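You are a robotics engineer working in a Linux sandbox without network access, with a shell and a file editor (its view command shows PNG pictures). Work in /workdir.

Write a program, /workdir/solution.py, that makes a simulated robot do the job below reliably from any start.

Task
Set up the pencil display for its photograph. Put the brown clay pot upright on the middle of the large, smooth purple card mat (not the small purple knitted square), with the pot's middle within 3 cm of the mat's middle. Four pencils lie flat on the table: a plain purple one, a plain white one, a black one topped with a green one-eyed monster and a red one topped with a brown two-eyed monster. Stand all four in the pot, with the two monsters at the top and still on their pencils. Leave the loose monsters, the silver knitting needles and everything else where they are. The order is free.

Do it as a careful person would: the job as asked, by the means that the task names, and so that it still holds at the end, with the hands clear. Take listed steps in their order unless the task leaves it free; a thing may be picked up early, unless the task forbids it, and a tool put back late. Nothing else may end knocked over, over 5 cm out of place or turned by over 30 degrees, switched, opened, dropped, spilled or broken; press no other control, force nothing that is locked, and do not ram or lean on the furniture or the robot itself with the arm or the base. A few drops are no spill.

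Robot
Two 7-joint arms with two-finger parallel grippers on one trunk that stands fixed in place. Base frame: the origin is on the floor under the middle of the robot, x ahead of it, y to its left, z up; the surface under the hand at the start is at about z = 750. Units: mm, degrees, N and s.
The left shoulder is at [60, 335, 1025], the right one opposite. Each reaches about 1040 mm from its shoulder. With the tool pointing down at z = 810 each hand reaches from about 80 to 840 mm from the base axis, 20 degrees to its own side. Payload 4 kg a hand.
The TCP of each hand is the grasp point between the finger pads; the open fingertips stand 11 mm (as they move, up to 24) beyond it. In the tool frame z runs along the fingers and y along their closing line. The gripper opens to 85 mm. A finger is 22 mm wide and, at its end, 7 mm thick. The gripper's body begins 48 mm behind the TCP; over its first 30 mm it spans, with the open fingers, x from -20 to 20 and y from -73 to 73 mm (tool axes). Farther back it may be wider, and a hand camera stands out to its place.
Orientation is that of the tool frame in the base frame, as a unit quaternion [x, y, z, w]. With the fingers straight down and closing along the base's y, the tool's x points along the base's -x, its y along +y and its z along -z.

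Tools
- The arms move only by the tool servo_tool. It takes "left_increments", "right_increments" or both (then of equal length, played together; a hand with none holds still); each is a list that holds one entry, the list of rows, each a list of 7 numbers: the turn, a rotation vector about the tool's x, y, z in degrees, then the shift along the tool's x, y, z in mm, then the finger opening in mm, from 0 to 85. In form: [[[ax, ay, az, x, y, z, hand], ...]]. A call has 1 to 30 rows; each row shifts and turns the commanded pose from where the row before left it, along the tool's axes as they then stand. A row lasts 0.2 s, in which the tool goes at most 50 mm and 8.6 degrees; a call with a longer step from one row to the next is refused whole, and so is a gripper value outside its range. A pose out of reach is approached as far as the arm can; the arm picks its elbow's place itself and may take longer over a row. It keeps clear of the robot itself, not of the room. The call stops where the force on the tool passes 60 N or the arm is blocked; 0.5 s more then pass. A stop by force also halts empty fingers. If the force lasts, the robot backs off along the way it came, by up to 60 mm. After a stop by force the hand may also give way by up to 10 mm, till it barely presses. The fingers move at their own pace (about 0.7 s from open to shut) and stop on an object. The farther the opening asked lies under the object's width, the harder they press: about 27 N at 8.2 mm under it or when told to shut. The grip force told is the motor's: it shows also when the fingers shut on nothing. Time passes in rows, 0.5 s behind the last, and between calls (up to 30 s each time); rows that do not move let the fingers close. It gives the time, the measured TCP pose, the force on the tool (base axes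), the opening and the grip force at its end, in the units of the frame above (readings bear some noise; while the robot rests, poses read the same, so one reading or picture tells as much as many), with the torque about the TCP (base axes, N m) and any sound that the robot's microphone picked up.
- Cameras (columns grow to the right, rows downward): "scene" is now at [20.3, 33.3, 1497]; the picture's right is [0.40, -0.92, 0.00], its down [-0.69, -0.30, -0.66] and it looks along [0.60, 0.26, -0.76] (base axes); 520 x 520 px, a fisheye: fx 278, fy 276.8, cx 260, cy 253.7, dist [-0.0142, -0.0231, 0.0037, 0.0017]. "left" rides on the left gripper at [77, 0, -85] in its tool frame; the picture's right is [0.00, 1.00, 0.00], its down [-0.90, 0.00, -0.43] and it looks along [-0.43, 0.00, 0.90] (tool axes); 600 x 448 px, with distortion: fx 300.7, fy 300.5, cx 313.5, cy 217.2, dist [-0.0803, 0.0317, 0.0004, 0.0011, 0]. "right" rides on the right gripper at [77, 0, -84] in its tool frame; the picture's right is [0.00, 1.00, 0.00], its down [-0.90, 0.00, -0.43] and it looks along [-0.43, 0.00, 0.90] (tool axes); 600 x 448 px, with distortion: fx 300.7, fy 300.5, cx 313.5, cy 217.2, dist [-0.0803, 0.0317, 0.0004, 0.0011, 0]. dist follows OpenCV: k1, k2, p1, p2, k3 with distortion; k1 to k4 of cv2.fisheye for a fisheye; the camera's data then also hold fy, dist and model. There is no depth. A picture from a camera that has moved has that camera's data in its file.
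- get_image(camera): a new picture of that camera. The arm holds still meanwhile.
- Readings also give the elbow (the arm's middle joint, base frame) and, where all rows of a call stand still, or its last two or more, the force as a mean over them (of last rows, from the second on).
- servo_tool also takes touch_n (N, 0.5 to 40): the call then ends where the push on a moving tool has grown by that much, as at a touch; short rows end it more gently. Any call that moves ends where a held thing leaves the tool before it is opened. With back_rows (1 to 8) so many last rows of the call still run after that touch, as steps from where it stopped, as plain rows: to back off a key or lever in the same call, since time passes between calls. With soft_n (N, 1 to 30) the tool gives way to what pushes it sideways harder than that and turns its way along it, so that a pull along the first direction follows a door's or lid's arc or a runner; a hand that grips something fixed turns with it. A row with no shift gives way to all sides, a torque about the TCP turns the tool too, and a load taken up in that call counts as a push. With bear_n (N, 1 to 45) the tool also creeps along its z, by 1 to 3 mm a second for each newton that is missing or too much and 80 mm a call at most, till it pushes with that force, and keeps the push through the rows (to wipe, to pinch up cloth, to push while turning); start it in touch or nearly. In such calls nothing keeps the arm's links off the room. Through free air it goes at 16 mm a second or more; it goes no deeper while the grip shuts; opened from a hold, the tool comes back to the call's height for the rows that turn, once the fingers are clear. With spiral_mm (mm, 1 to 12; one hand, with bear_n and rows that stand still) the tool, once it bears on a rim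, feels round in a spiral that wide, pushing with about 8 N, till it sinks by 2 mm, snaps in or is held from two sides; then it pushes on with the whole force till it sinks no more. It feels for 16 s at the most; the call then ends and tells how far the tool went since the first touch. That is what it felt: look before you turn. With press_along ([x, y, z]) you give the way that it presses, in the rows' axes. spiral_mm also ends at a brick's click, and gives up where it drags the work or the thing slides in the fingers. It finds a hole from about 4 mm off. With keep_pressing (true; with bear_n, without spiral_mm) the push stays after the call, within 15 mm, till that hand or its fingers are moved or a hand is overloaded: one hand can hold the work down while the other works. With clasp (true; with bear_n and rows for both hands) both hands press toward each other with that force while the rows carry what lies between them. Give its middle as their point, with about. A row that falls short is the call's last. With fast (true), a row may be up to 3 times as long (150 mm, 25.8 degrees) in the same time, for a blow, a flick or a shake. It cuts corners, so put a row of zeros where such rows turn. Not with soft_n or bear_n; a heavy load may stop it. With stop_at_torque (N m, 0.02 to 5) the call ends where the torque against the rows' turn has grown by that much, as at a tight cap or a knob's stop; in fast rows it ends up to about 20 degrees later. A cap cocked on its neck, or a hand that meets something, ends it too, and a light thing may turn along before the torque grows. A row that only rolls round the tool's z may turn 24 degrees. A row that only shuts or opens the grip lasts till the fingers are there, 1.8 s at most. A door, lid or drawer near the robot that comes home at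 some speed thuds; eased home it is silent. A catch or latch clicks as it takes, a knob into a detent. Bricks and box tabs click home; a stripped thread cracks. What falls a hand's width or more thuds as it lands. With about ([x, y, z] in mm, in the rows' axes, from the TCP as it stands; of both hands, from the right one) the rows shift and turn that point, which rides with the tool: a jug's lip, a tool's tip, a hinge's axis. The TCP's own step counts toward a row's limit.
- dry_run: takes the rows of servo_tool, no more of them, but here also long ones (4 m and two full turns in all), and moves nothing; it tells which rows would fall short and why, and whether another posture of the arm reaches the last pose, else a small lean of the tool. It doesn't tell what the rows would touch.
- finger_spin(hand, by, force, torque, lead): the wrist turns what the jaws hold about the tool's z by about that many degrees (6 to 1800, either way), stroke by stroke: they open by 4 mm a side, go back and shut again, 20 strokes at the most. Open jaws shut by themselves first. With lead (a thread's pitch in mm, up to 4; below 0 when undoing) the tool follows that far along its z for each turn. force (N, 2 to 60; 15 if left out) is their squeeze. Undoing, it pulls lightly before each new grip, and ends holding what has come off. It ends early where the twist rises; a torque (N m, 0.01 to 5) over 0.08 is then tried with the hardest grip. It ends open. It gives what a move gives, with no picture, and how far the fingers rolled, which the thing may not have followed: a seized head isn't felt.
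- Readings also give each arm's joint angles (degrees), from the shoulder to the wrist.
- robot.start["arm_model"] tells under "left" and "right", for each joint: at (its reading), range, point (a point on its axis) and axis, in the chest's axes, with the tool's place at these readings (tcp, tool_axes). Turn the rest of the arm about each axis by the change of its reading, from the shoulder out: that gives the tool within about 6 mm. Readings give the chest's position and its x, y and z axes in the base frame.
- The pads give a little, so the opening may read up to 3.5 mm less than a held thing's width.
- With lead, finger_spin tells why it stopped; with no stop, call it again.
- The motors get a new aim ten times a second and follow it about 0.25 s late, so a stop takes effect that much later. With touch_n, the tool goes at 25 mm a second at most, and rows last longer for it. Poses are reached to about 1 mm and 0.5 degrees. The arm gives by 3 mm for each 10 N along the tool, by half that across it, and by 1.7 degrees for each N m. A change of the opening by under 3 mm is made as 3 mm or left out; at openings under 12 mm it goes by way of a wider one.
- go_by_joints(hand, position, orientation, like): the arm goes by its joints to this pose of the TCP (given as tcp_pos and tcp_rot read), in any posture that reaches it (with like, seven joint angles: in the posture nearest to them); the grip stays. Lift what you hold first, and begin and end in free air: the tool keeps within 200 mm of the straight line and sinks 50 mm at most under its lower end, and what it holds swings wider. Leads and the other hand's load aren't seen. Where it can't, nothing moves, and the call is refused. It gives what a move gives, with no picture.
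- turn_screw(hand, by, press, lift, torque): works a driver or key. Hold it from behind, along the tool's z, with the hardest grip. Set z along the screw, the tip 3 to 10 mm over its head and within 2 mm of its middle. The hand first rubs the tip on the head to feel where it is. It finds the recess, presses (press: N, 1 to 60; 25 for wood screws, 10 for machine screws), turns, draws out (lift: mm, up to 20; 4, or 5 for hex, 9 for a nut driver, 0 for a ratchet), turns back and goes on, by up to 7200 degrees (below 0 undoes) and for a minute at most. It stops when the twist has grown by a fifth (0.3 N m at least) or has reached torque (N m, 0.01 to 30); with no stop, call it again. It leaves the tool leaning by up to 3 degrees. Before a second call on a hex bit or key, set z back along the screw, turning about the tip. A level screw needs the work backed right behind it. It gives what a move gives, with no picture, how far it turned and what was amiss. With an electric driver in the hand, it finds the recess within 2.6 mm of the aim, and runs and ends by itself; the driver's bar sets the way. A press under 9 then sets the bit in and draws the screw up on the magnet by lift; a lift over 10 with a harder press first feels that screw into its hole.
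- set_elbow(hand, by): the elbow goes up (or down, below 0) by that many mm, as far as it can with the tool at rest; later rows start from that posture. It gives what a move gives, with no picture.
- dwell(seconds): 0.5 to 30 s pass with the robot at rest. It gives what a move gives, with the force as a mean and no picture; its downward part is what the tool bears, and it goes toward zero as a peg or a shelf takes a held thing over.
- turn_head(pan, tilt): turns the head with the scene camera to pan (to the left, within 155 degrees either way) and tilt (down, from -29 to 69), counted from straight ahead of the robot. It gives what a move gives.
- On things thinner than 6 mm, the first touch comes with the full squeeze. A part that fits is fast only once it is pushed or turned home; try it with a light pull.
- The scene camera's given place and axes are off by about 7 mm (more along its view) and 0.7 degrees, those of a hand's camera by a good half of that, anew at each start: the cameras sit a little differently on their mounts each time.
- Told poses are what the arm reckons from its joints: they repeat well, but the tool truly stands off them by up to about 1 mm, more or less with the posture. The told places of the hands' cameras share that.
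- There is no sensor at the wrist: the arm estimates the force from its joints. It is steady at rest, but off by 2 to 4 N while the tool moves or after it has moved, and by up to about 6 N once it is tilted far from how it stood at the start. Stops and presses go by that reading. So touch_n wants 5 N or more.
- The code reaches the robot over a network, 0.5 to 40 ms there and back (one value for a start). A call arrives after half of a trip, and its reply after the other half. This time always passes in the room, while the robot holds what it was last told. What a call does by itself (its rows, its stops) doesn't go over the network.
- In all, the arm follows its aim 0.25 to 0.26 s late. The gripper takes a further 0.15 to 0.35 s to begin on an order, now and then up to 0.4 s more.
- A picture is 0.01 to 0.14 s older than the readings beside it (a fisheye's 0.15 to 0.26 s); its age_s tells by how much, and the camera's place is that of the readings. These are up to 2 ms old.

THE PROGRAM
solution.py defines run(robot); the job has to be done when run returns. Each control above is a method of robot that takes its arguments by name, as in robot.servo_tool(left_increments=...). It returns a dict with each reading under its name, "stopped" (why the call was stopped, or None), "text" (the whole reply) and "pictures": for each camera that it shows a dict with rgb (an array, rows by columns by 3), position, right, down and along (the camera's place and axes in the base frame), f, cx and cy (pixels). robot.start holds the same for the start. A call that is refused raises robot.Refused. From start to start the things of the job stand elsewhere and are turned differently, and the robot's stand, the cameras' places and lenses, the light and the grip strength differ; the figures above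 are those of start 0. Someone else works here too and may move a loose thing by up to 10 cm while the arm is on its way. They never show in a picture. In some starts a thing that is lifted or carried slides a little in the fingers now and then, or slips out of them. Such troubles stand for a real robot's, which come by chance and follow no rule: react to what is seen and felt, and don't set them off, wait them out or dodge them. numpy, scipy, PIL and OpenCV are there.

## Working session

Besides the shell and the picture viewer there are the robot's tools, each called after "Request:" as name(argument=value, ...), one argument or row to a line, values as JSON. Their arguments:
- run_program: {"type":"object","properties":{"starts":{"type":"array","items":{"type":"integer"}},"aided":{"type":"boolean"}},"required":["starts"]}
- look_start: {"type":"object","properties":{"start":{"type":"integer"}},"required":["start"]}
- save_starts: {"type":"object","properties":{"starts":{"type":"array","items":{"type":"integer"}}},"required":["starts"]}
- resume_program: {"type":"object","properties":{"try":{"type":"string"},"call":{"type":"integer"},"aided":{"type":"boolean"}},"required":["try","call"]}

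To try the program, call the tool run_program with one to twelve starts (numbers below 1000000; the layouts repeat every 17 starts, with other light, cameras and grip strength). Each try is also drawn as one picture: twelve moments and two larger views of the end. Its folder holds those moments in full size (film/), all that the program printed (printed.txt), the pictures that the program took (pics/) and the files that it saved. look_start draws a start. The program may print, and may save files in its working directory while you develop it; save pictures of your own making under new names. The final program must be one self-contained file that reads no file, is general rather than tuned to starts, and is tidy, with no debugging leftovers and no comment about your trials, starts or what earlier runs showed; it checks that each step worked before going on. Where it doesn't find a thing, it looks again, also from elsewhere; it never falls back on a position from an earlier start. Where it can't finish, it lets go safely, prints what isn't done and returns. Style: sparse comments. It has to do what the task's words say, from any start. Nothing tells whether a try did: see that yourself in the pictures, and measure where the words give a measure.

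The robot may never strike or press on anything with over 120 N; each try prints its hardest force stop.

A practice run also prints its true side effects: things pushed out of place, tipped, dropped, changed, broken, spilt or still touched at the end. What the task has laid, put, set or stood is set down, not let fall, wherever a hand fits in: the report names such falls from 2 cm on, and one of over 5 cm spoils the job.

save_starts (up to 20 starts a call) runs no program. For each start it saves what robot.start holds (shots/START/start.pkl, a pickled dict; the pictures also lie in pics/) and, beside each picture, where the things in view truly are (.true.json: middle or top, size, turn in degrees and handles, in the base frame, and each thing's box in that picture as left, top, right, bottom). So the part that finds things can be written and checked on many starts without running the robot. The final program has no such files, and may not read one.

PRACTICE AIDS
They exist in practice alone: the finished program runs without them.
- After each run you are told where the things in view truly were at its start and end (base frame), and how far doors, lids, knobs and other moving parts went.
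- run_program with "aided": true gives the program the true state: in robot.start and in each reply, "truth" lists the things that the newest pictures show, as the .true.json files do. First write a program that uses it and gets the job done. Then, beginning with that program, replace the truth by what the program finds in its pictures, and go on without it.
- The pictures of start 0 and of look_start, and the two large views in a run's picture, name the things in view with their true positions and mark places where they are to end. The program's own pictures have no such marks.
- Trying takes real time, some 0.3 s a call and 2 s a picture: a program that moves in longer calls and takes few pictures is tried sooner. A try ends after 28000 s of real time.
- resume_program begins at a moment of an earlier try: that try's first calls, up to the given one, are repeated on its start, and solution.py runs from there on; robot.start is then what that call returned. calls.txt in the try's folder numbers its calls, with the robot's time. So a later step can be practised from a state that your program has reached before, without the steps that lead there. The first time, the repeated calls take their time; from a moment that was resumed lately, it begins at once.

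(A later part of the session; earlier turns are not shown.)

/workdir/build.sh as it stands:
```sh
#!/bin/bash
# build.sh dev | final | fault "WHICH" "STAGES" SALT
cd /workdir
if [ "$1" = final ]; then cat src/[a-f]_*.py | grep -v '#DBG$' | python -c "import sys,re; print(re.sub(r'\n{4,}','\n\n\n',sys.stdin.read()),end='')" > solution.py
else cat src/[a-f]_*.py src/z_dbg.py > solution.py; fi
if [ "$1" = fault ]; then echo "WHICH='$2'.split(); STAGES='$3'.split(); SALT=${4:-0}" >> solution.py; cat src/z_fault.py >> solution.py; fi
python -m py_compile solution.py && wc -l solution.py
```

Request:
run_program(
  starts=[6,8,10],
  aided=true,
)

```text
start 6: the program ran to its end; ended at 434 s after 240 calls; force stops 0; side effects: blunt purple was dropped, not set down; picture: runs/028_start6/film.png
truly, at the start (base frame, mm): clay pot middle [562.0, -28.0, 783.0], turned -128.0 degrees; display mat middle [836.0, 0.0, 751.0], turned -90.0 degrees; blunt pencil middle [520.0, 115.0, 754.0], turned -90.0 degrees; clay pot top [562.0, -28.0, 755.0], turned -128.0 degrees; blunt pencil middle [440.0, -140.0, 754.0], turned -90.0 degrees; pencil middle [413.0, 36.0, 761.0], turned -14.0 degrees; pencil middle [309.0, -25.0, 759.0], turned -92.0 degrees; three-eyed monster topper middle [538.0, -211.0, 771.0], turned -76.0 degrees; row counter button middle [560.0, 235.0, 774.0], slid to -0.0 (shut 0.0, open 4.0); eyeless monster topper middle [535.0, -309.0, 766.0], turned -98.0 degrees; shaggy monster topper middle [638.0, -235.0, 773.0], turned -110.0 degrees; row counter middle [570.0, 235.0, 761.0], turned -90.0 degrees; eyeless monster topper middle [629.0, -306.0, 766.0], turned -80.0 degrees; yarn strand middle [634.0, 145.0, 751.0]; yarn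 oddment middle [520.0, 300.0, 766.0], turned -90.0 degrees; one-eyed monster topper middle [403.0, -26.0, 765.0], turned -14.0 degrees
truly, at the end (base frame, mm): clay pot middle [837.0, 4.0, 784.0], turned -130.0 degrees; display mat middle [836.0, 0.0, 751.0], turned -90.0 degrees; blunt pencil middle [844.0, 28.0, 826.0], turned 150.0 degrees; clay pot top [837.0, 4.0, 756.0], turned -130.0 degrees; blunt pencil middle [853.0, 26.0, 826.0], turned 74.0 degrees; pencil middle [850.0, -8.0, 813.0], turned -5.0 degrees; pencil middle [825.0, 26.0, 823.0], turned 157.0 degrees; knitting mill crank middle [590.0, 431.0, 918.0], turned to 0.0 degrees (shut 0.0, open 360.0); needle ring middle [590.0, 545.0, 901.0], turned to 0.0 degrees (shut 0.0, open 360.0); yarn oddment middle [520.0, 300.0, 766.0], turned -90.0 degrees; eyeless monster topper middle [535.0, -309.0, 766.0], turned -98.0 degrees; yarn oddment middle [580.0, 312.0, 766.0], turned -40.0 degrees; knitted square middle [526.0, -434.0, 753.0], its own corners [[487.0, -381.0, 754.0], [494.0, -482.0, 753.0], [563.0, -487.0, 753.0], [556.0, -387.0, 753.0]], 100% lying open; three-eyed monster topper middle [538.0, -211.0, 771.0], turned -76.0 degrees; row counter middle [570.0, 235.0, 761.0], turned -90.0 degrees; eyeless monster topper middle [629.0, -306.0, 766.0], turned -80.0 degrees
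truly, parts that move: row counter button slides from 0 (shut) to 4 (open) mm: -0 at the start, -0 to -0 on the way, -0 at the end; knitting mill crank turns from 0 (shut) to 360 (open) degrees: 0 at the start, 0 to 0 on the way, 0 at the end; needle ring turns from 0 (shut) to 360 (open) degrees: 0 at the start, 0 to 0 on the way, 0 at the end; counter reset button slides from 0 (shut) to 4 (open) mm: -0 at the start, -0 to -0 on the way, -0 at the end
Looking again: injected drop
Looking again: the right arm was stopped: stopped (right hand): the held thing left the tool; the commanded pose is now the measured one
Looking again: injected drop
The display is set up.

start 8: the program ran to its end; ended at 377 s after 217 calls; force stops 0; side effects: none; picture: runs/028_start8/film.png
truly, at the start (base frame, mm): clay pot middle [559.0, -34.0, 783.0], turned -158.0 degrees; display mat middle [836.0, 0.0, 751.0], turned -90.0 degrees; blunt pencil middle [520.0, 115.0, 754.0], turned -90.0 degrees; clay pot top [559.0, -34.0, 755.0], turned -158.0 degrees; blunt pencil middle [440.0, -140.0, 754.0], turned -90.0 degrees; pencil middle [413.0, 36.0, 761.0], turned -14.0 degrees; pencil middle [309.0, -25.0, 759.0], turned -92.0 degrees; three-eyed monster topper middle [538.0, -211.0, 771.0], turned -76.0 degrees; row counter button middle [560.0, 235.0, 774.0], slid to -0.0 (shut 0.0, open 4.0); eyeless monster topper middle [535.0, -309.0, 766.0], turned -98.0 degrees; shaggy monster topper middle [638.0, -235.0, 773.0], turned -110.0 degrees; row counter middle [570.0, 235.0, 761.0], turned -90.0 degrees; eyeless monster topper middle [629.0, -306.0, 766.0], turned -80.0 degrees; yarn oddment middle [520.0, 300.0, 766.0], turned -90.0 degrees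; yarn oddment middle [580.0, 312.0, 766.0], turned -40.0 degrees; knitting mill crank middle [590.0, 431.0, 918.0], turned to 0.0 degrees (shut 0.0, open 360.0)
truly, at the end (base frame, mm): clay pot middle [834.0, 4.0, 784.0], turned -165.0 degrees; display mat middle [836.0, 0.0, 751.0], turned -90.0 degrees; blunt pencil middle [843.0, 26.0, 822.0], turned 168.0 degrees; clay pot top [834.0, 4.0, 756.0], turned -165.0 degrees; blunt pencil middle [850.0, 23.0, 822.0], turned -131.0 degrees; pencil middle [847.0, -10.0, 814.0], turned -16.0 degrees; pencil middle [828.0, 29.0, 823.0], turned 137.0 degrees; knitting mill crank middle [590.0, 431.0, 918.0], turned to 0.0 degrees (shut 0.0, open 360.0); needle ring middle [590.0, 545.0, 901.0], turned to 0.0 degrees (shut 0.0, open 360.0); yarn oddment middle [520.0, 300.0, 766.0], turned -90.0 degrees; eyeless monster topper middle [535.0, -309.0, 766.0], turned -98.0 degrees; yarn oddment middle [580.0, 312.0, 766.0], turned -40.0 degrees; knitted square middle [526.0, -434.0, 753.0], its own corners [[487.0, -381.0, 754.0], [494.0, -482.0, 753.0], [563.0, -487.0, 753.0], [556.0, -387.0, 753.0]], 100% lying open; three-eyed monster topper middle [538.0, -211.0, 771.0], turned -76.0 degrees; row counter middle [570.0, 235.0, 761.0], turned -90.0 degrees; eyeless monster topper middle [629.0, -306.0, 766.0], turned -80.0 degrees
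truly, parts that move: row counter button slides from 0 (shut) to 4 (open) mm: -0 at the start, -0 to -0 on the way, -0 at the end; knitting mill crank turns from 0 (shut) to 360 (open) degrees: 0 at the start, 0 to 0 on the way, 0 at the end; needle ring turns from 0 (shut) to 360 (open) degrees: 0 at the start, 0 to 0 on the way, 0 at the end; counter reset button slides from 0 (shut) to 4 (open) mm: -0 at the start, -0 to -0 on the way, -0 at the end
Looking again: injected drop
Looking again: injected drop
The display is set up.

start 10: the program ran to its end; ended at 454 s after 257 calls; force stops 0; side effects: none; picture: runs/028_start10/film.png
truly, at the start (base frame, mm): clay pot middle [625.0, -92.0, 783.0], turned 49.0 degrees; display mat middle [836.0, 0.0, 751.0], turned -90.0 degrees; blunt pencil middle [520.0, 115.0, 754.0], turned -90.0 degrees; clay pot top [625.0, -92.0, 755.0], turned 49.0 degrees; blunt pencil middle [440.0, -140.0, 754.0], turned -90.0 degrees; pencil middle [413.0, 36.0, 761.0], turned -14.0 degrees; pencil middle [309.0, -25.0, 759.0], turned -92.0 degrees; eyeless monster topper middle [535.0, -309.0, 766.0], turned -98.0 degrees; three-eyed monster topper middle [538.0, -211.0, 771.0], turned -76.0 degrees; eyeless monster topper middle [629.0, -306.0, 766.0], turned -80.0 degrees; shaggy monster topper middle [638.0, -235.0, 773.0], turned -110.0 degrees; row counter button middle [560.0, 235.0, 774.0], slid to -0.0 (shut 0.0, open 4.0); knitting mill crank middle [590.0, 431.0, 918.0], turned to 0.0 degrees (shut 0.0, open 360.0); knitted square middle [526.0, -434.0, 753.0], its own corners [[487.0, -381.0, 754.0], [494.0, -482.0, 753.0], [563.0, -487.0, 753.0], [556.0, -387.0, 753.0]], 100% lying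 open; row counter middle [570.0, 235.0, 761.0], turned -90.0 degrees; yarn oddment middle [520.0, 300.0, 766.0], turned -90.0 degrees
truly, at the end (base frame, mm): clay pot middle [838.0, 0.0, 784.0], turned 58.0 degrees; display mat middle [836.0, 0.0, 751.0], turned -90.0 degrees; blunt pencil middle [850.0, 21.0, 823.0], turned 121.0 degrees; clay pot top [838.0, 0.0, 756.0], turned 58.0 degrees; blunt pencil middle [857.0, 17.0, 824.0], turned -3.0 degrees; pencil middle [852.0, -12.0, 812.0], turned 15.0 degrees; pencil middle [836.0, 19.0, 825.0], turned 130.0 degrees; knitting mill crank middle [590.0, 431.0, 918.0], turned to 0.0 degrees (shut 0.0, open 360.0); needle ring middle [590.0, 545.0, 901.0], turned to 0.0 degrees (shut 0.0, open 360.0); yarn oddment middle [520.0, 300.0, 766.0], turned -90.0 degrees; eyeless monster topper middle [535.0, -309.0, 766.0], turned -98.0 degrees; yarn oddment middle [580.0, 312.0, 766.0], turned -40.0 degrees; knitted square middle [526.0, -434.0, 753.0], its own corners [[487.0, -381.0, 754.0], [494.0, -482.0, 753.0], [563.0, -487.0, 753.0], [556.0, -387.0, 753.0]], 100% lying open; three-eyed monster topper middle [538.0, -211.0, 771.0], turned -76.0 degrees; row counter middle [570.0, 235.0, 761.0], turned -90.0 degrees; eyeless monster topper middle [629.0, -306.0, 766.0], turned -80.0 degrees
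truly, parts that move: row counter button slides from 0 (shut) to 4 (open) mm: -0 at the start, -0 to -0 on the way, -0 at the end; knitting mill crank turns from 0 (shut) to 360 (open) degrees: 0 at the start, 0 to 0 on the way, 0 at the end; needle ring turns from 0 (shut) to 360 (open) degrees: 0 at the start, 0 to 0 on the way, 0 at the end
Looking again: injected drop
Looking again: the white pencil sits badly in the fingers
Looking again: injected drop
The display is set up.
```

```bash
cd /workdir && python sm.py 028 | cut -c1-500; n=$(grep -n INJECT runs/028_start6/log.txt | tail -1 | cut -d: -f1); sed -n "$n,$((n+46))p" runs/028_start6/log.txt | sed 's/white([^ ]* //; s/black([^ ]* //; s/red([^ ]*//' | grep -v "descend [0-9]\|plan cost\|travel\|drift\|see_held (" | cut -c1-140
```

```text
028_start6    t434  we:54/147/z826 pe:74/154/z826 bk:-43/34/z813 rd:119/34/z823 | 56:INJECT lift  | 57:cted drop | 60:MOVE white [ 440 -140  754]>[ 412 -145  754] | 77:right arm was stopped: stopped (right hand): the | 80:MOVE white [ 412 -145  754]>[ 562 -119  754] | 135:INJECT mid  | 136:cted drop | 139:MOVE purple [520 115 754]>[838  67 755]
028_start8    t377  we:50/35/z822 pe:68/29/z822 bk:-47/31/z814 rd:103/33/z823 | 56:INJECT lift  | 57:cted drop | 60:MOVE white [ 440 -140  754]>[ 437 -156  754] | 115:INJECT lift  | 116:cted drop | 119:MOVE purple [520 115 754]>[487 112 754]
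028_start10    t454  we:42/34/z824 pe:60/28/z823 bk:-41/34/z812 rd:96/30/z825 | 14:MOVE pot [625 -92 783]>[609 -16 783] | 61:INJECT mid  | 62:cted drop | 65:MOVE white [ 440 -140  754]>[789  30 755] | 85:white pencil sits badly in the fingers | 86:lay | 92:MOVE white [789  30 755]>[480 -40 754] | 147:INJECT lift  | 148:cted drop
   INJECT mid [750.3  79.9 949.7]
TROUBLE injected drop
> move_pencil purple t236 cpu9 rss258
  look 39 overview left t242  pot(838,4,784)/0 purple(838,67,755)/90 
  look 40 overview left t245  pot(838,4,784)/0 purple(838,67,755)/90 
  look 41 overview left t248  pot(838,4,784)/0 purple(838,67,755)/90 
  look 42 reach_pencil left t262  pot(838,4,784)/0 purple(838,67,755)/90 
  look 43 descend left t265  pot(838,4,784)/0 purple(838,67,755)/90 
  look 44 descend left t267  pot(838,4,784)/0 purple(838,67,755)/90 
   stopped: stopped in row 5 (left hand): the force on the tool changed by as much as was asked; the c
   touch [1.  0.6 2.1]
  look 45 descend left t271  pot(838,4,784)/0 purple(838,67,755)/90 
   held (array([-103.3,    0. ,   87.3]), array([ 0.9, -0. , -0.5])) 8.1
> stand left purple t275 cpu10 rss258
   insertion [10  8 20 27  1] [0.1 0.6 0. ]
  look 46 see_held right t284  pot(838,4,784)/0 purple(771,70,942)/155 
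   helderr purple [12.6 -0.7 -8.8] tilt129 held [-103.6    0.    86.7] [ 0.9  0.  -0.5] False
  look 47 see_held right t289  pot(838,4,784)/0 purple(880,31,936)/155 
   helderr purple [12.  -0.6 -9.3] tilt130 held [-101.8    0.    89.4] [ 0.8  0.  -0.5] False
  look 48 see_held right t293  pot(838,4,784)/0 purple(879,33,886)/155 
   helderr purple [13.2  0.1 -9.2] tilt129 held [-103.6    0.    86.7] [ 0.9  0.  -0.5] False
> withdraw left purple t298 cpu11 rss260
> inspect t303 cpu11 rss260
  look 49 sight_pot left t309  pot(838,4,784)/0 purple(859,15,821)/146 
  look 50 sight_pot right t309  pot(838,4,784)/0 purple(859,15,821)/146 
   pot [0.3 0.2 0. ] [array([ 0.5, -0. ,  0. ]), array([ 0., -0.,  0.])]
   standing? white (array([-21.5,  -8. ,  19. ,   2. ,  -8. ]), 0.28, array([16., 98.], dtype=float32), array([0, 0]))
   standing? purple (array([-21.5,   3.5,  19. ,  11. ,  -8. ]), 0.71, array([ 98., 100.], dtype=float32), array([0, 0]))
   = mat [836.4   2.7 750. ] pot [838.7   5.2 750. ] [('white', 14, 35), ('purple', 10, 34)]
```

```bash
cd /workdir && ./build.sh final && python lint.py && md5sum solution.py bak/final_v9.py && wc -l solution.py && ls
```

```text
1301 solution.py
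unused def run
log 0 DBG 0 long 0
c7f825c27562c3cc619251f6ae9768cf  solution.py
c7f825c27562c3cc619251f6ae9768cf  bak/final_v9.py
1301 solution.py
__pycache__
bak
build.sh
cal.pkl
cols.pkl
dump.py
ed.py
endv.py
he.pkl
ins.py
kin0.py
lg.sh
lib0.py
lint.py
lk.py
mont.py
pics
runs
shots
sm.py
solution.py
src
st_h.py
start0
t1.py
t_cal.py
t_cal2.py
t_col.py
t_cols.py
t_h2.py
t_h3.py
t_he.py
t_he2.py
t_held.py
t_ins.py
t_ins2.py
t_l2.py
t_lie.py
t_p2.py
t_pot.py
t_pp.py
t_s.py
t_w.py
tl.py
viz.py
```

```bash
cd /workdir && cat src/a_geom.py src/b_rig.py src/c_view.py
```

```text
"""Stand four pencils in the clay pot, on the middle of the purple mat."""
import itertools
from contextlib import suppress
from dataclasses import dataclass
from functools import lru_cache

import cv2
import numpy as np
from scipy import ndimage
from scipy.spatial.distance import cdist
from scipy.spatial.transform import Rotation

HANDS = ("left", "right")
SIDE = {"left": 1, "right": -1}
OTHER = {"left": "right", "right": "left"}
TABLE = 750.0
OPEN = 85.0
CAMERA = np.array([77.0, 0.0, -84.5])
SHOULDER = np.array([60.0, 335.0, 1025.0])
UP = np.array([0.0, 0.0, 1.0])


def unit(v):
    v = np.asarray(v, float)
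    return v / (np.linalg.norm(v, axis=-1, keepdims=True) + 1e-12)


def turn(axis, degrees):
    return Rotation.from_euler(axis, degrees, degrees=True).as_matrix()


def bearing(degrees):
    a = np.radians(degrees)
    return np.stack([np.cos(a), np.sin(a), np.zeros_like(a)], -1)


def azimuth(v):
    return np.degrees(np.arctan2(v[..., 1], v[..., 0]))


def wrap(degrees):
    return (degrees + 180) % 360 - 180


def angle_between(frame, other):
    return np.degrees(Rotation.from_matrix(frame.T @ other).magnitude())


def at_height(xy, z):
    return np.array([xy[0], xy[1], z], float)


def tool_frame(heading, lean, camera_up=True):
    """The fingers lean from straight down toward the heading and close level."""
    frame = turn("z", heading) @ turn("y", 180 - lean)
    return frame @ turn("z", 180) if camera_up else frame


def finger_reach(opening):
    """How far the fingertips stand beyond the TCP."""
    return 24.0 - 57.2 + np.sqrt(57.2 ** 2 - (opening / 2 - 5.5) ** 2)


def hand_boxes(opening):
    """Low and high corners of boxes round the hand, in the tool frame, mirrored in y."""
    w, tip = opening / 2, finger_reach(opening)
    return np.array([
        [[-11, w, tip - 38], [11, w + 9, tip]],
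        [[-15, w, tip - 60], [15, w + 22, tip - 34]],
        [[-20, w / 2, -50], [20, w + 40, tip - 48]],
        [[-20, 0, -100], [20, 62 + w / 4, -48]],
        [[-42, 0, -330], [42, 42, -95]],
        [[40, 0, -120], [99, 16, -81]],
        [[-56, 0, -121], [0, 19, -81]],
        [[35, 0, -182], [82, 47, -138]]], float)


def hand_corners(opening):
    corners = np.array([c for box in hand_boxes(opening) for c in itertools.product(*box.T)])
    return np.unique(np.vstack([corners, corners * [1, -1, 1]]), axis=0)


def hand_gap(points, position, frame, opening):
    """Distance from each of the points to the hand."""
    local = (points - position) @ frame
    local[..., 1] = np.abs(local[..., 1])
    return np.min([np.linalg.norm(local - np.clip(local, *box), axis=-1) for box in hand_boxes(opening)], 0)


class Kinematics:
    """One arm's joint chain; angles are in degrees, many postures at a time."""

    def __init__(self, start, hand):
        model = start["arm_model"][hand]
        axes, origin = np.array(start["chest axes"]).T, np.array(start["chest position"])
        self.rest = np.array(model["at"])
        self.low, self.high = np.array(model["range"]).T
        self.points = np.array(model["point"]) @ axes.T + origin
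        self.axes = unit(np.array(model["axis"]) @ axes.T)
        self.skew = np.cross(np.eye(3), self.axes[:, None])
        self.tcp = axes @ model["tcp"] + origin
        self.frame = axes @ np.array(model["tool_axes"]).T

    def forward(self, q):
        angle = np.radians(np.atleast_2d(q) - self.rest)[..., None, None]
        steps = np.eye(3) + np.sin(angle) * self.skew + (1 - np.cos(angle)) * (self.skew @ self.skew)
        rot, shift = np.tile(np.eye(3), (len(steps), 1, 1)), np.zeros((len(steps), 3))
        joints, axes = [], []
        for j in range(7):
            joints.append(rot @ self.points[j] + shift)
            axes.append(rot @ self.axes[j])
            rot = rot @ steps[:, j]
            shift = joints[-1] - rot @ self.points[j]
        return rot @ self.tcp + shift, rot @ self.frame, np.stack(joints, 1), np.stack(axes, 1)

    def inverse(self, position, frame, seeds, rounds=30):
        q = np.array(np.atleast_2d(seeds), float)
        for _ in range(rounds):
            tcp, rot, joints, axes = self.forward(q)
            twist = Rotation.from_matrix(frame @ rot.transpose(0, 2, 1)).as_rotvec()
            error = np.c_[(position - tcp) / 300, twist]
            jac = np.concatenate([np.cross(axes, tcp[:, None] - joints) / 300, axes], 2)
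            gram = jac.transpose(0, 2, 1) @ jac + 5e-4 * np.eye(6)
            step = np.degrees(jac @ np.linalg.solve(gram, error[..., None]))[..., 0]
            step /= np.maximum(1, np.abs(step).max(1, keepdims=True) / 25)
            q = np.clip(q + step, self.low, self.high)
        return q, np.linalg.norm(error, axis=1) < 3e-3

    def steer(self, q, positions):
        """Bends shoulder and elbow so that each posture has the TCP at its position."""
        q, free = q.copy(), [0, 1, 3]
        for _ in range(8):
            tcp, _, joints, axes = self.forward(q)
            jac = np.cross(axes, tcp[:, None] - joints)[:, free]
            gram = jac.transpose(0, 2, 1) @ jac + 2500 * np.eye(3)
            step = np.degrees(jac @ np.linalg.solve(gram, (positions - tcp)[..., None]))[..., 0]
            q[:, free] = np.clip(q[:, free] + np.clip(step, -15, 15), [-170, -120, 8], [170, 120, 140])
        return q

    def strain(self, q):
        """Grows near joint limits, with a stretched arm and with a low or swung-out elbow."""
        q = np.atleast_2d(q)
        margin = np.minimum(q - self.low, self.high - q)
        elbow = self.forward(q)[2][:, 3]
        return (np.maximum(0, np.array([25, 25, 25, 18, 25, 20, 25]) - margin) ** 2).sum(1) * 0.2 \
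            + np.maximum(0, 25 - q[:, 3]) + 0.25 * np.abs(q[:, 2] + 35) + 0.15 * np.maximum(0, np.abs(q[:, 4]) - 80) \
            + 0.3 * np.maximum(0, 1130 - elbow[:, 2]) + 0.3 * np.maximum(0, np.abs(elbow[:, 1]) - 470)

    def postures(self, poses, near=None):
        """Postures for the first pose from which the later ones follow, as (cost, q), best first."""
        seeds = np.array([[0, 45, j3, 90, j5, j6, j7] for j3 in (-55, -35, -10)
                          for j5 in (-110, 0, 110) for j6 in (-50, 50) for j7 in (-110, 0, 110)], float)
        if near is not None:
            seeds = np.vstack([seeds, near])
        first, good = self.inverse(*poses[0], seeds)
        first = first[good & (first[:, 1] > -20) & (np.abs(first[:, 2]) < 100)]
        if not len(first):
            return []
        q, cost = first, self.strain(first)
        for pose in poses[1:]:
            after, good = self.inverse(*pose, q, 12)
            swing = np.maximum(0, np.abs(after - q).max(1) - 40)
            q, cost = after, np.maximum(cost, self.strain(after) + swing + 1e3 * ~good)
        if near is not None:
            cost = cost + 0.05 * np.abs(first - near).max(1)
        return [(cost[i], first[i]) for i in np.argsort(cost) if cost[i] < 150]


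class Trouble(Exception):
    """A step did not work; the job is looked at afresh."""


class Rig:
    """Moves the arms and keeps their latest readings."""

    def __init__(self, robot):
        self.robot = robot
        self.state = dict(robot.start)
        self.arms = {h: Kinematics(robot.start, h) for h in HANDS}
        self.opening = {h: 85.0 for h in HANDS}
        self.load = {h: np.zeros((0, 3)) for h in HANDS}
        self.wall, self.middle = 880.0, 0.0
        self.tall = None

    def call(self, control, **arguments):
        reply = getattr(self.robot, control)(**arguments)
        self.state.update(reply)
        return reply

    def pose(self, hand):
        frame = Rotation.from_quat(self.state[hand + "_tcp_rot"]).as_matrix()
        return np.array(self.state[hand + "_tcp_pos"], float), frame

    def joints(self, hand):
        return np.array(self.state[hand + "_joint angles"], float)

    def width(self, hand):
        return self.state[hand + "_grip_width"]

    def rows(self, hand, rows, **options):
        rows = [[float(v) for v in row] for row in rows]
        for i in range(0, len(rows), 30):
            reply = self.call("servo_tool", **{hand + "_increments": [rows[i:i + 30]]}, **options)
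            if reply["stopped"]:
                log('   stopped:', reply["stopped"][:90]) #DBG
                return reply["stopped"]
        return None

    def glide(self, hand, position, frame=None, pace=25.0, **options):
        """A straight move; gives the reason if it was stopped."""
        here, rot = self.pose(hand)
        twist = Rotation.from_matrix(rot.T @ (rot if frame is None else frame)).as_rotvec(degrees=True)
        count = int(max(1, np.ceil(np.linalg.norm(position - here) / pace),
                        np.ceil(np.linalg.norm(twist) / min(6.0, pace / 3))))
        rows = []
        for _ in range(count):
            rows.append([*twist / count, *(position - here) @ rot / count, self.opening[hand]])
            rot = rot @ Rotation.from_rotvec(twist / count, degrees=True).as_matrix()
        return self.rows(hand, rows, **options)

    def shift(self, hand, by, **options):
        return self.glide(hand, self.pose(hand)[0] + by, **options)

    def lower(self, hand, height):
        """Goes straight down till something is touched, at most to this height."""
        return self.glide(hand, at_height(self.pose(hand)[0], height), pace=3, touch_n=5)

    def grip(self, hand, opening):
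        if opening != self.opening[hand]:
            self.opening[hand] = float(opening)
            self.rows(hand, [[0, 0, 0, 0, 0, 0, opening]] * 3)
        return self.width(hand)

    def outline(self, hand, q):
        """Points on the hand and its load, and along the arm, for each posture."""
        tcp, rot, joints, _ = self.arms[hand].forward(q)
        local = np.vstack([hand_corners(self.width(hand)), self.load[hand]])
        share = np.linspace(0, 1, 6)[:, None, None, None]
        links = share * joints[:, [1, 3, 5]] + (1 - share) * np.stack(
            [joints[:, 3], joints[:, 5], tcp - 90 * rot[:, :, 2]], 1)
        links = links.transpose(1, 0, 2, 3).reshape(len(tcp), -1, 3)
        return tcp[:, None] + local @ rot.transpose(0, 2, 1), links

    def clearance(self, hand, q):
        """Least room, for each posture, to the things on the table, the backdrop and the other arm."""
        corners, links = self.outline(hand, q)
        points = np.concatenate([corners, links - 50 * UP], 1)
        x, y, z = np.moveaxis(points, -1, 0)
        room = np.minimum(z - TABLE - np.interp(np.abs(y - self.middle), [330, 400], [60, 220]), self.wall - 10 - x)
        room = np.minimum(room, np.hypot(x, y) - 90)
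        if self.tall is not None:
            beside = np.linalg.norm(points[..., :2] - self.tall, axis=-1) - 115
            room = np.minimum(room, np.maximum(beside, z - TABLE - 200))
        return np.minimum(room.min(1), self.arm_gap(hand, corners, links))

    def arm_gap(self, hand, corners, links):
        far_corners, far_links = self.outline(OTHER[hand], self.joints(OTHER[hand]))
        return np.min([cdist(mine.reshape(-1, 3), theirs).reshape(len(mine), -1).min(1) - radius - far_radius - 40
                       for mine, radius in ((corners, 0), (links, 50))
                       for theirs, far_radius in ((far_corners[0], 0), (far_links[0], 50))], 0)

    def routes(self, hand, start, goal):
        """Yields lists of postures that lead from start to goal in free air."""
        arm = self.arms[hand]
        ends = arm.forward([start, goal])[0]
        count = int(max(np.abs(goal - start).max() / 5, np.linalg.norm(ends[1] - ends[0]) / 20)) + 3
        share = np.linspace(0, 1, count)[:, None]
        arch = np.minimum(1, 4 * np.minimum(share, 1 - share))
        for bulge in ([0, 0, 0], [0, 0, 40], [-50, 30, 40], [0, 60, 40], [0, 0, 100], [-90, 60, 100],
                      [60, 0, 100], [-60, 120, 160]):
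            line = ends[0] + share * (ends[1] - ends[0]) + arch * bulge * [1, SIDE[hand], 1]
            path = start + share * (goal - start)
            path[1:-1] = arm.steer(path[1:-1], line[1:-1])
            room = self.clearance(hand, path)
            if (room < np.minimum(0, np.minimum(room[0] + 150 * share, room[-1] + 150 * (1 - share)))[:, 0] - 8).any():
                continue
            tcp, stops = arm.forward(path)[0], [0]
            while stops[-1] < count - 1:
                i = stops[-1]
                for j in range(count - 1, i, -1):
                    direct = np.linspace(path[i], path[j], j - i + 1)
                    stray = np.linalg.norm(arm.forward(direct)[0] - tcp[i:j + 1], axis=1)
                    if (stray < np.clip(room[i:j + 1], 12, 45)).all():
                        break
                stops.append(j)
            yield list(path[stops[1:]])

    def follow(self, hand, route, pose):
        for q in route:
            tcp, rot = pose if q is route[-1] else (v[0] for v in self.arms[hand].forward(q)[:2])
            reply = self.call("go_by_joints", hand=hand, position=[float(v) for v in tcp],
                              orientation=Rotation.from_matrix(rot).as_quat().tolist(), like=q.tolist())
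            if reply["stopped"]:
                raise Trouble(f"the {hand} arm was stopped: {reply['stopped']}")

    def try_travel(self, hand, poses):
        position, frame = self.pose(hand)
        distance, angle = np.linalg.norm(position - poses[0][0]), angle_between(frame, poses[0][1])
        if distance < 30 and angle < 12:
            return distance < 4 and angle < 1.5 or not self.glide(hand, *poses[0])
        tried = []
        for _, goal in self.arms[hand].postures(poses, self.joints(hand)):
            if len(tried) == 3 or any(np.abs(goal - q).max() < 20 for q in tried):
                continue
            tried.append(goal)
            far = self.arm_gap(hand, *self.outline(hand, goal))[0]
            if far < -10:
                log('   goal near other arm', far) #DBG
                continue
            for route in itertools.islice(self.routes(hand, self.joints(hand), goal), 3):
                try:
                    self.follow(hand, route, poses[0])
                    log('   t%.0f'%self.state['time'], hand, 'travel', np.round(poses[0][0]), len(route), np.round(self.joints(hand)), 'dq%.0f far%.0f'%(np.abs(self.joints(hand)-goal).max(),far)) #DBG
                    return True
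                except self.robot.Refused as refusal:
                    log('   REFUSED', refusal, np.round(route), far) #DBG
                    break
        return False

    def park(self, hand):
        pose = np.array([430, SIDE[hand] * 340, 1090.0]), tool_frame(0, 0)
        return np.linalg.norm(self.pose(hand)[0] - pose[0]) > 10 and self.try_travel(hand, [pose])

    def travel(self, hand, *poses):
        """Goes by joints to the first pose, in a posture from which the later ones can be reached."""
        if not (self.try_travel(hand, poses)
                or not len(self.load[OTHER[hand]]) and self.park(OTHER[hand]) and self.try_travel(hand, poses)):
            raise Trouble(f"the {hand} arm finds no free way")


def ramp(value, zero, one):
    return np.clip((value - zero) / (one - zero), 0, 1)


def band(value, *corners):
    return ramp(value, *corners[:2]) * ramp(value, corners[3], corners[2])


def grid(*axes):
    return np.stack(np.meshgrid(*axes, indexing="ij"), -1).reshape(-1, len(axes))


def search(score, best, *stages):
    """Ever finer grid searches round the best point; a stage gives (span, step) for each number."""
    for stage in stages:
        trials = best + grid(*[np.arange(-span, span + 1e-6, step) for span, step in stage])
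        scores = np.concatenate([score(trials[i:i + 4000]) for i in range(0, len(trials), 4000)])
        best = trials[np.argmax(scores)]
    return best, scores.max()


def colour_masks(rgb, tint):
    """For each stuff, how much each pixel looks like it; red and blue are log ratios to green."""
    logs = np.log(rgb + 6)
    red, blue = logs[..., 0] - logs[..., 1] - tint[0], logs[..., 2] - logs[..., 1] - tint[1]
    light, least = logs.max(-1), rgb.min(-1)
    violet = ramp(blue, 0.25, 0.45)
    wood = band(red, -0.05, 0.02, 0.22, 0.3) * band(blue, -0.36, -0.27, -0.07, -0.03) * ramp(light, 4.2, 4.6)
    glare = ramp(light, 5.5, 5.54) * ramp(least, 170, 190)
    mat = violet * band(red, 0, 0.1, 0.28, 0.35)
    plain = ramp(red, -0.4, -0.12) * ramp(light, 4.3, 4.8) * ramp(red + blue, 0.35, 0.15)
    neutral, ivory = (cv2.morphologyEx(plain * band(blue - red, *hues), cv2.MORPH_OPEN, np.ones((3, 3)))
                      for hues in ((-0.32, 0.02, 0.1, 0.3), (-0.31, -0.19, -0.03, 0.12)))
    pale = 2.5 * (np.log(least + 6) - 0.25 * np.log(262 - least))
    bare = np.maximum(np.maximum(wood, glare), mat)
    clay = band(red, 0.3, 0.45, 0.95, 1.2) * band(blue, -0.7, -0.5, 0, 0.1) * ramp(light, 5.35, 5.1)
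    backing = np.maximum(np.maximum(bare, violet), ramp(red, -0.1, -0.5))
    return {
        "light": light, "mat": mat, "bare": bare, "clay": clay, "pot": 0.4 * clay - 0.6 * backing,
        "white": 1.5 * neutral, "ivory": 1.3 * ivory, "cool": 5 * neutral, "pale": pale, "shade": -0.7 * pale,
        "purple": ramp(red + blue, 0.1, 0.55) * ramp(blue, 0.1, 0.25) * ramp(red, -0.35, -0.1)
        + violet * ramp(red, 0.22, 0.36),
        "lilac": 2 * violet * np.maximum(logs[..., 0] - 3.3, 0),
        "red": 1.3 * ramp(red, 0.25, 0.8) * band(blue, -0.35, -0.2, 0.2, 0.35) * ramp(light, 3.7, 4.2),
        "black": 1.3 * ramp(light, 4.9, 4.1) * band(red, -0.9, -0.6, 0.2, 0.4) * band(blue, -0.4, -0.25, 0.25, 0.4),
        "green": band(red, -0.35, -0.22, 0.02, 0.1) * ramp(blue, -0.25, -0.38),
        "brown": band(red, 0.08, 0.18, 0.5, 0.65) * band(blue, -0.1, 0, 0.28, 0.4) * ramp(light, 4.9, 4.5)}


def colour_cast(views):
    """How far the table's hue in these views is from that of pale wood."""
    rgb = np.vstack([cv2.blur(view.picture["rgb"], (5, 5)).reshape(-1, 3) for view in views]).astype(float)
    logs = np.log(rgb[(rgb.max(1) < 235) & (rgb.min(1) > 100)] + 6)
    cast = logs[:, [0, 2]] - logs[:, [1]] - [0.12, -0.15]
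    cast = cast[(np.abs(cast) < 0.13).all(1)]
    return np.median(cast, 0).astype(np.float32) if len(cast) > 2000 else np.zeros(2, np.float32)


class View:
    """A hand camera's picture, with the pose and opening of the hand that took it."""

    def __init__(self, picture, tcp, frame, opening, offset=(0, 0, 0), tint=(0, 0), aim=(0, 0, 0)):
        self.picture, self.tcp, self.frame, self.tint = picture, tcp, frame, tint
        swivel = Rotation.from_rotvec(frame @ aim)
        self.eye = tcp + swivel.apply(picture["position"] + frame @ offset - tcp)
        self.axes = swivel.apply([picture["right"], picture["down"], picture["along"]])
        self.seen = np.ones(picture["rgb"].shape[:2], np.float32)
        self.hide(tcp, frame, hand_boxes(opening)[:4])

    @lru_cache(maxsize=4)
    def masks(self):
        rgb = cv2.GaussianBlur(self.picture["rgb"].astype(np.float32), (0, 0), 0.7)
        return {"seen": self.seen, **colour_masks(rgb, self.tint)}

    def project(self, points):
        x, y, z = np.moveaxis((points - self.eye) @ self.axes.T, -1, 0)
        x, y = x / np.maximum(z, 1), y / np.maximum(z, 1)
        r2 = np.minimum(x * x + y * y, 3)
        k1, k2, p1, p2, k3 = self.picture["dist"]
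        gain = 1 + r2 * (k1 + r2 * (k2 + r2 * k3))
        u = x * gain + 2 * p1 * x * y + p2 * (r2 + 2 * x * x)
        v = y * gain + 2 * p2 * x * y + p1 * (r2 + 2 * y * y)
        pixels = np.stack([self.picture["f"] * u + self.picture["cx"], self.picture["fy"] * v + self.picture["cy"]], -1)
        return np.clip(pixels, -9999, 9999).astype(np.float32)

    def sample(self, name, points):
        """A mask's values where the points appear; zero outside the picture."""
        pixels = self.project(points).reshape(-1, 2)
        padded = np.pad(pixels, ((0, -len(pixels) % 1024), (0, 0))).reshape(-1, 1024, 2)
        values = cv2.remap(self.masks()[name], padded, None, cv2.INTER_LINEAR)
        return values.ravel()[:len(pixels)].reshape(points.shape[:-1])

    def hide(self, origin, frame, boxes):
        """Marks what the boxes, mirrored in y, cover as not seen."""
        for box, mirror in itertools.product(boxes, (1, -1)):
            corners = origin + grid(*box.T) * [1, mirror, 1] @ frame.T
            if ((corners - self.eye) @ self.axes[2] > 5).all():
                cv2.fillConvexPoly(self.seen, cv2.convexHull(self.project(corners).round().astype(np.int32)), 0)


def mount_error(views):
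    """How far the camera sits from its told place (tool frame), from where it sees the open pads' edges."""
    edges = np.array([[[7, 0, 0], [-7, 0, 0]], [[-11, 0, -33], [-11, 0, -6]],
                      [[11, 1, -3.2], [11, 5, -3.2]], [[-11, 0.3, -36.5], [-11, 1.7, -36.5]]])
    points = np.linspace(edges[:, 0], edges[:, 1], 8).reshape(-1, 3) + [0, OPEN / 2, finger_reach(OPEN)]
    outward = np.tile(unit([[0, -1, 1], [-1, -1, 0], [1, 0, 1], [-1, 0, -1]]), (8, 1))
    points, outward = (np.vstack([v, v * [1, -1, 1]]) for v in (points, outward))

    def contrast(offsets, reach):
        total = 0
        for view in views:
            light, dark = (np.exp(view.sample("light", view.tcp + (points + side * outward - offsets[:, None])
                                              @ view.frame.T)) for side in (reach, -reach))
            total = total + np.tanh((light - dark) / 120).mean(1)
        return total

    rough, _ = search(lambda offsets: contrast(offsets, 1.0), np.zeros(3), [(12, 1.0)] * 3)
    return search(lambda offsets: contrast(offsets, 0.5), rough, [(1.5, 0.25)] * 3)[0]


def aim_error(view, seen, known):
    """The turn of the camera about the TCP (tool frame) that puts a point where it is known to be."""
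    seen = view.eye + unit(seen - view.eye) * np.linalg.norm(known - view.eye)
    return np.cross(unit(seen - view.tcp), unit(known - view.tcp)) @ view.frame
```

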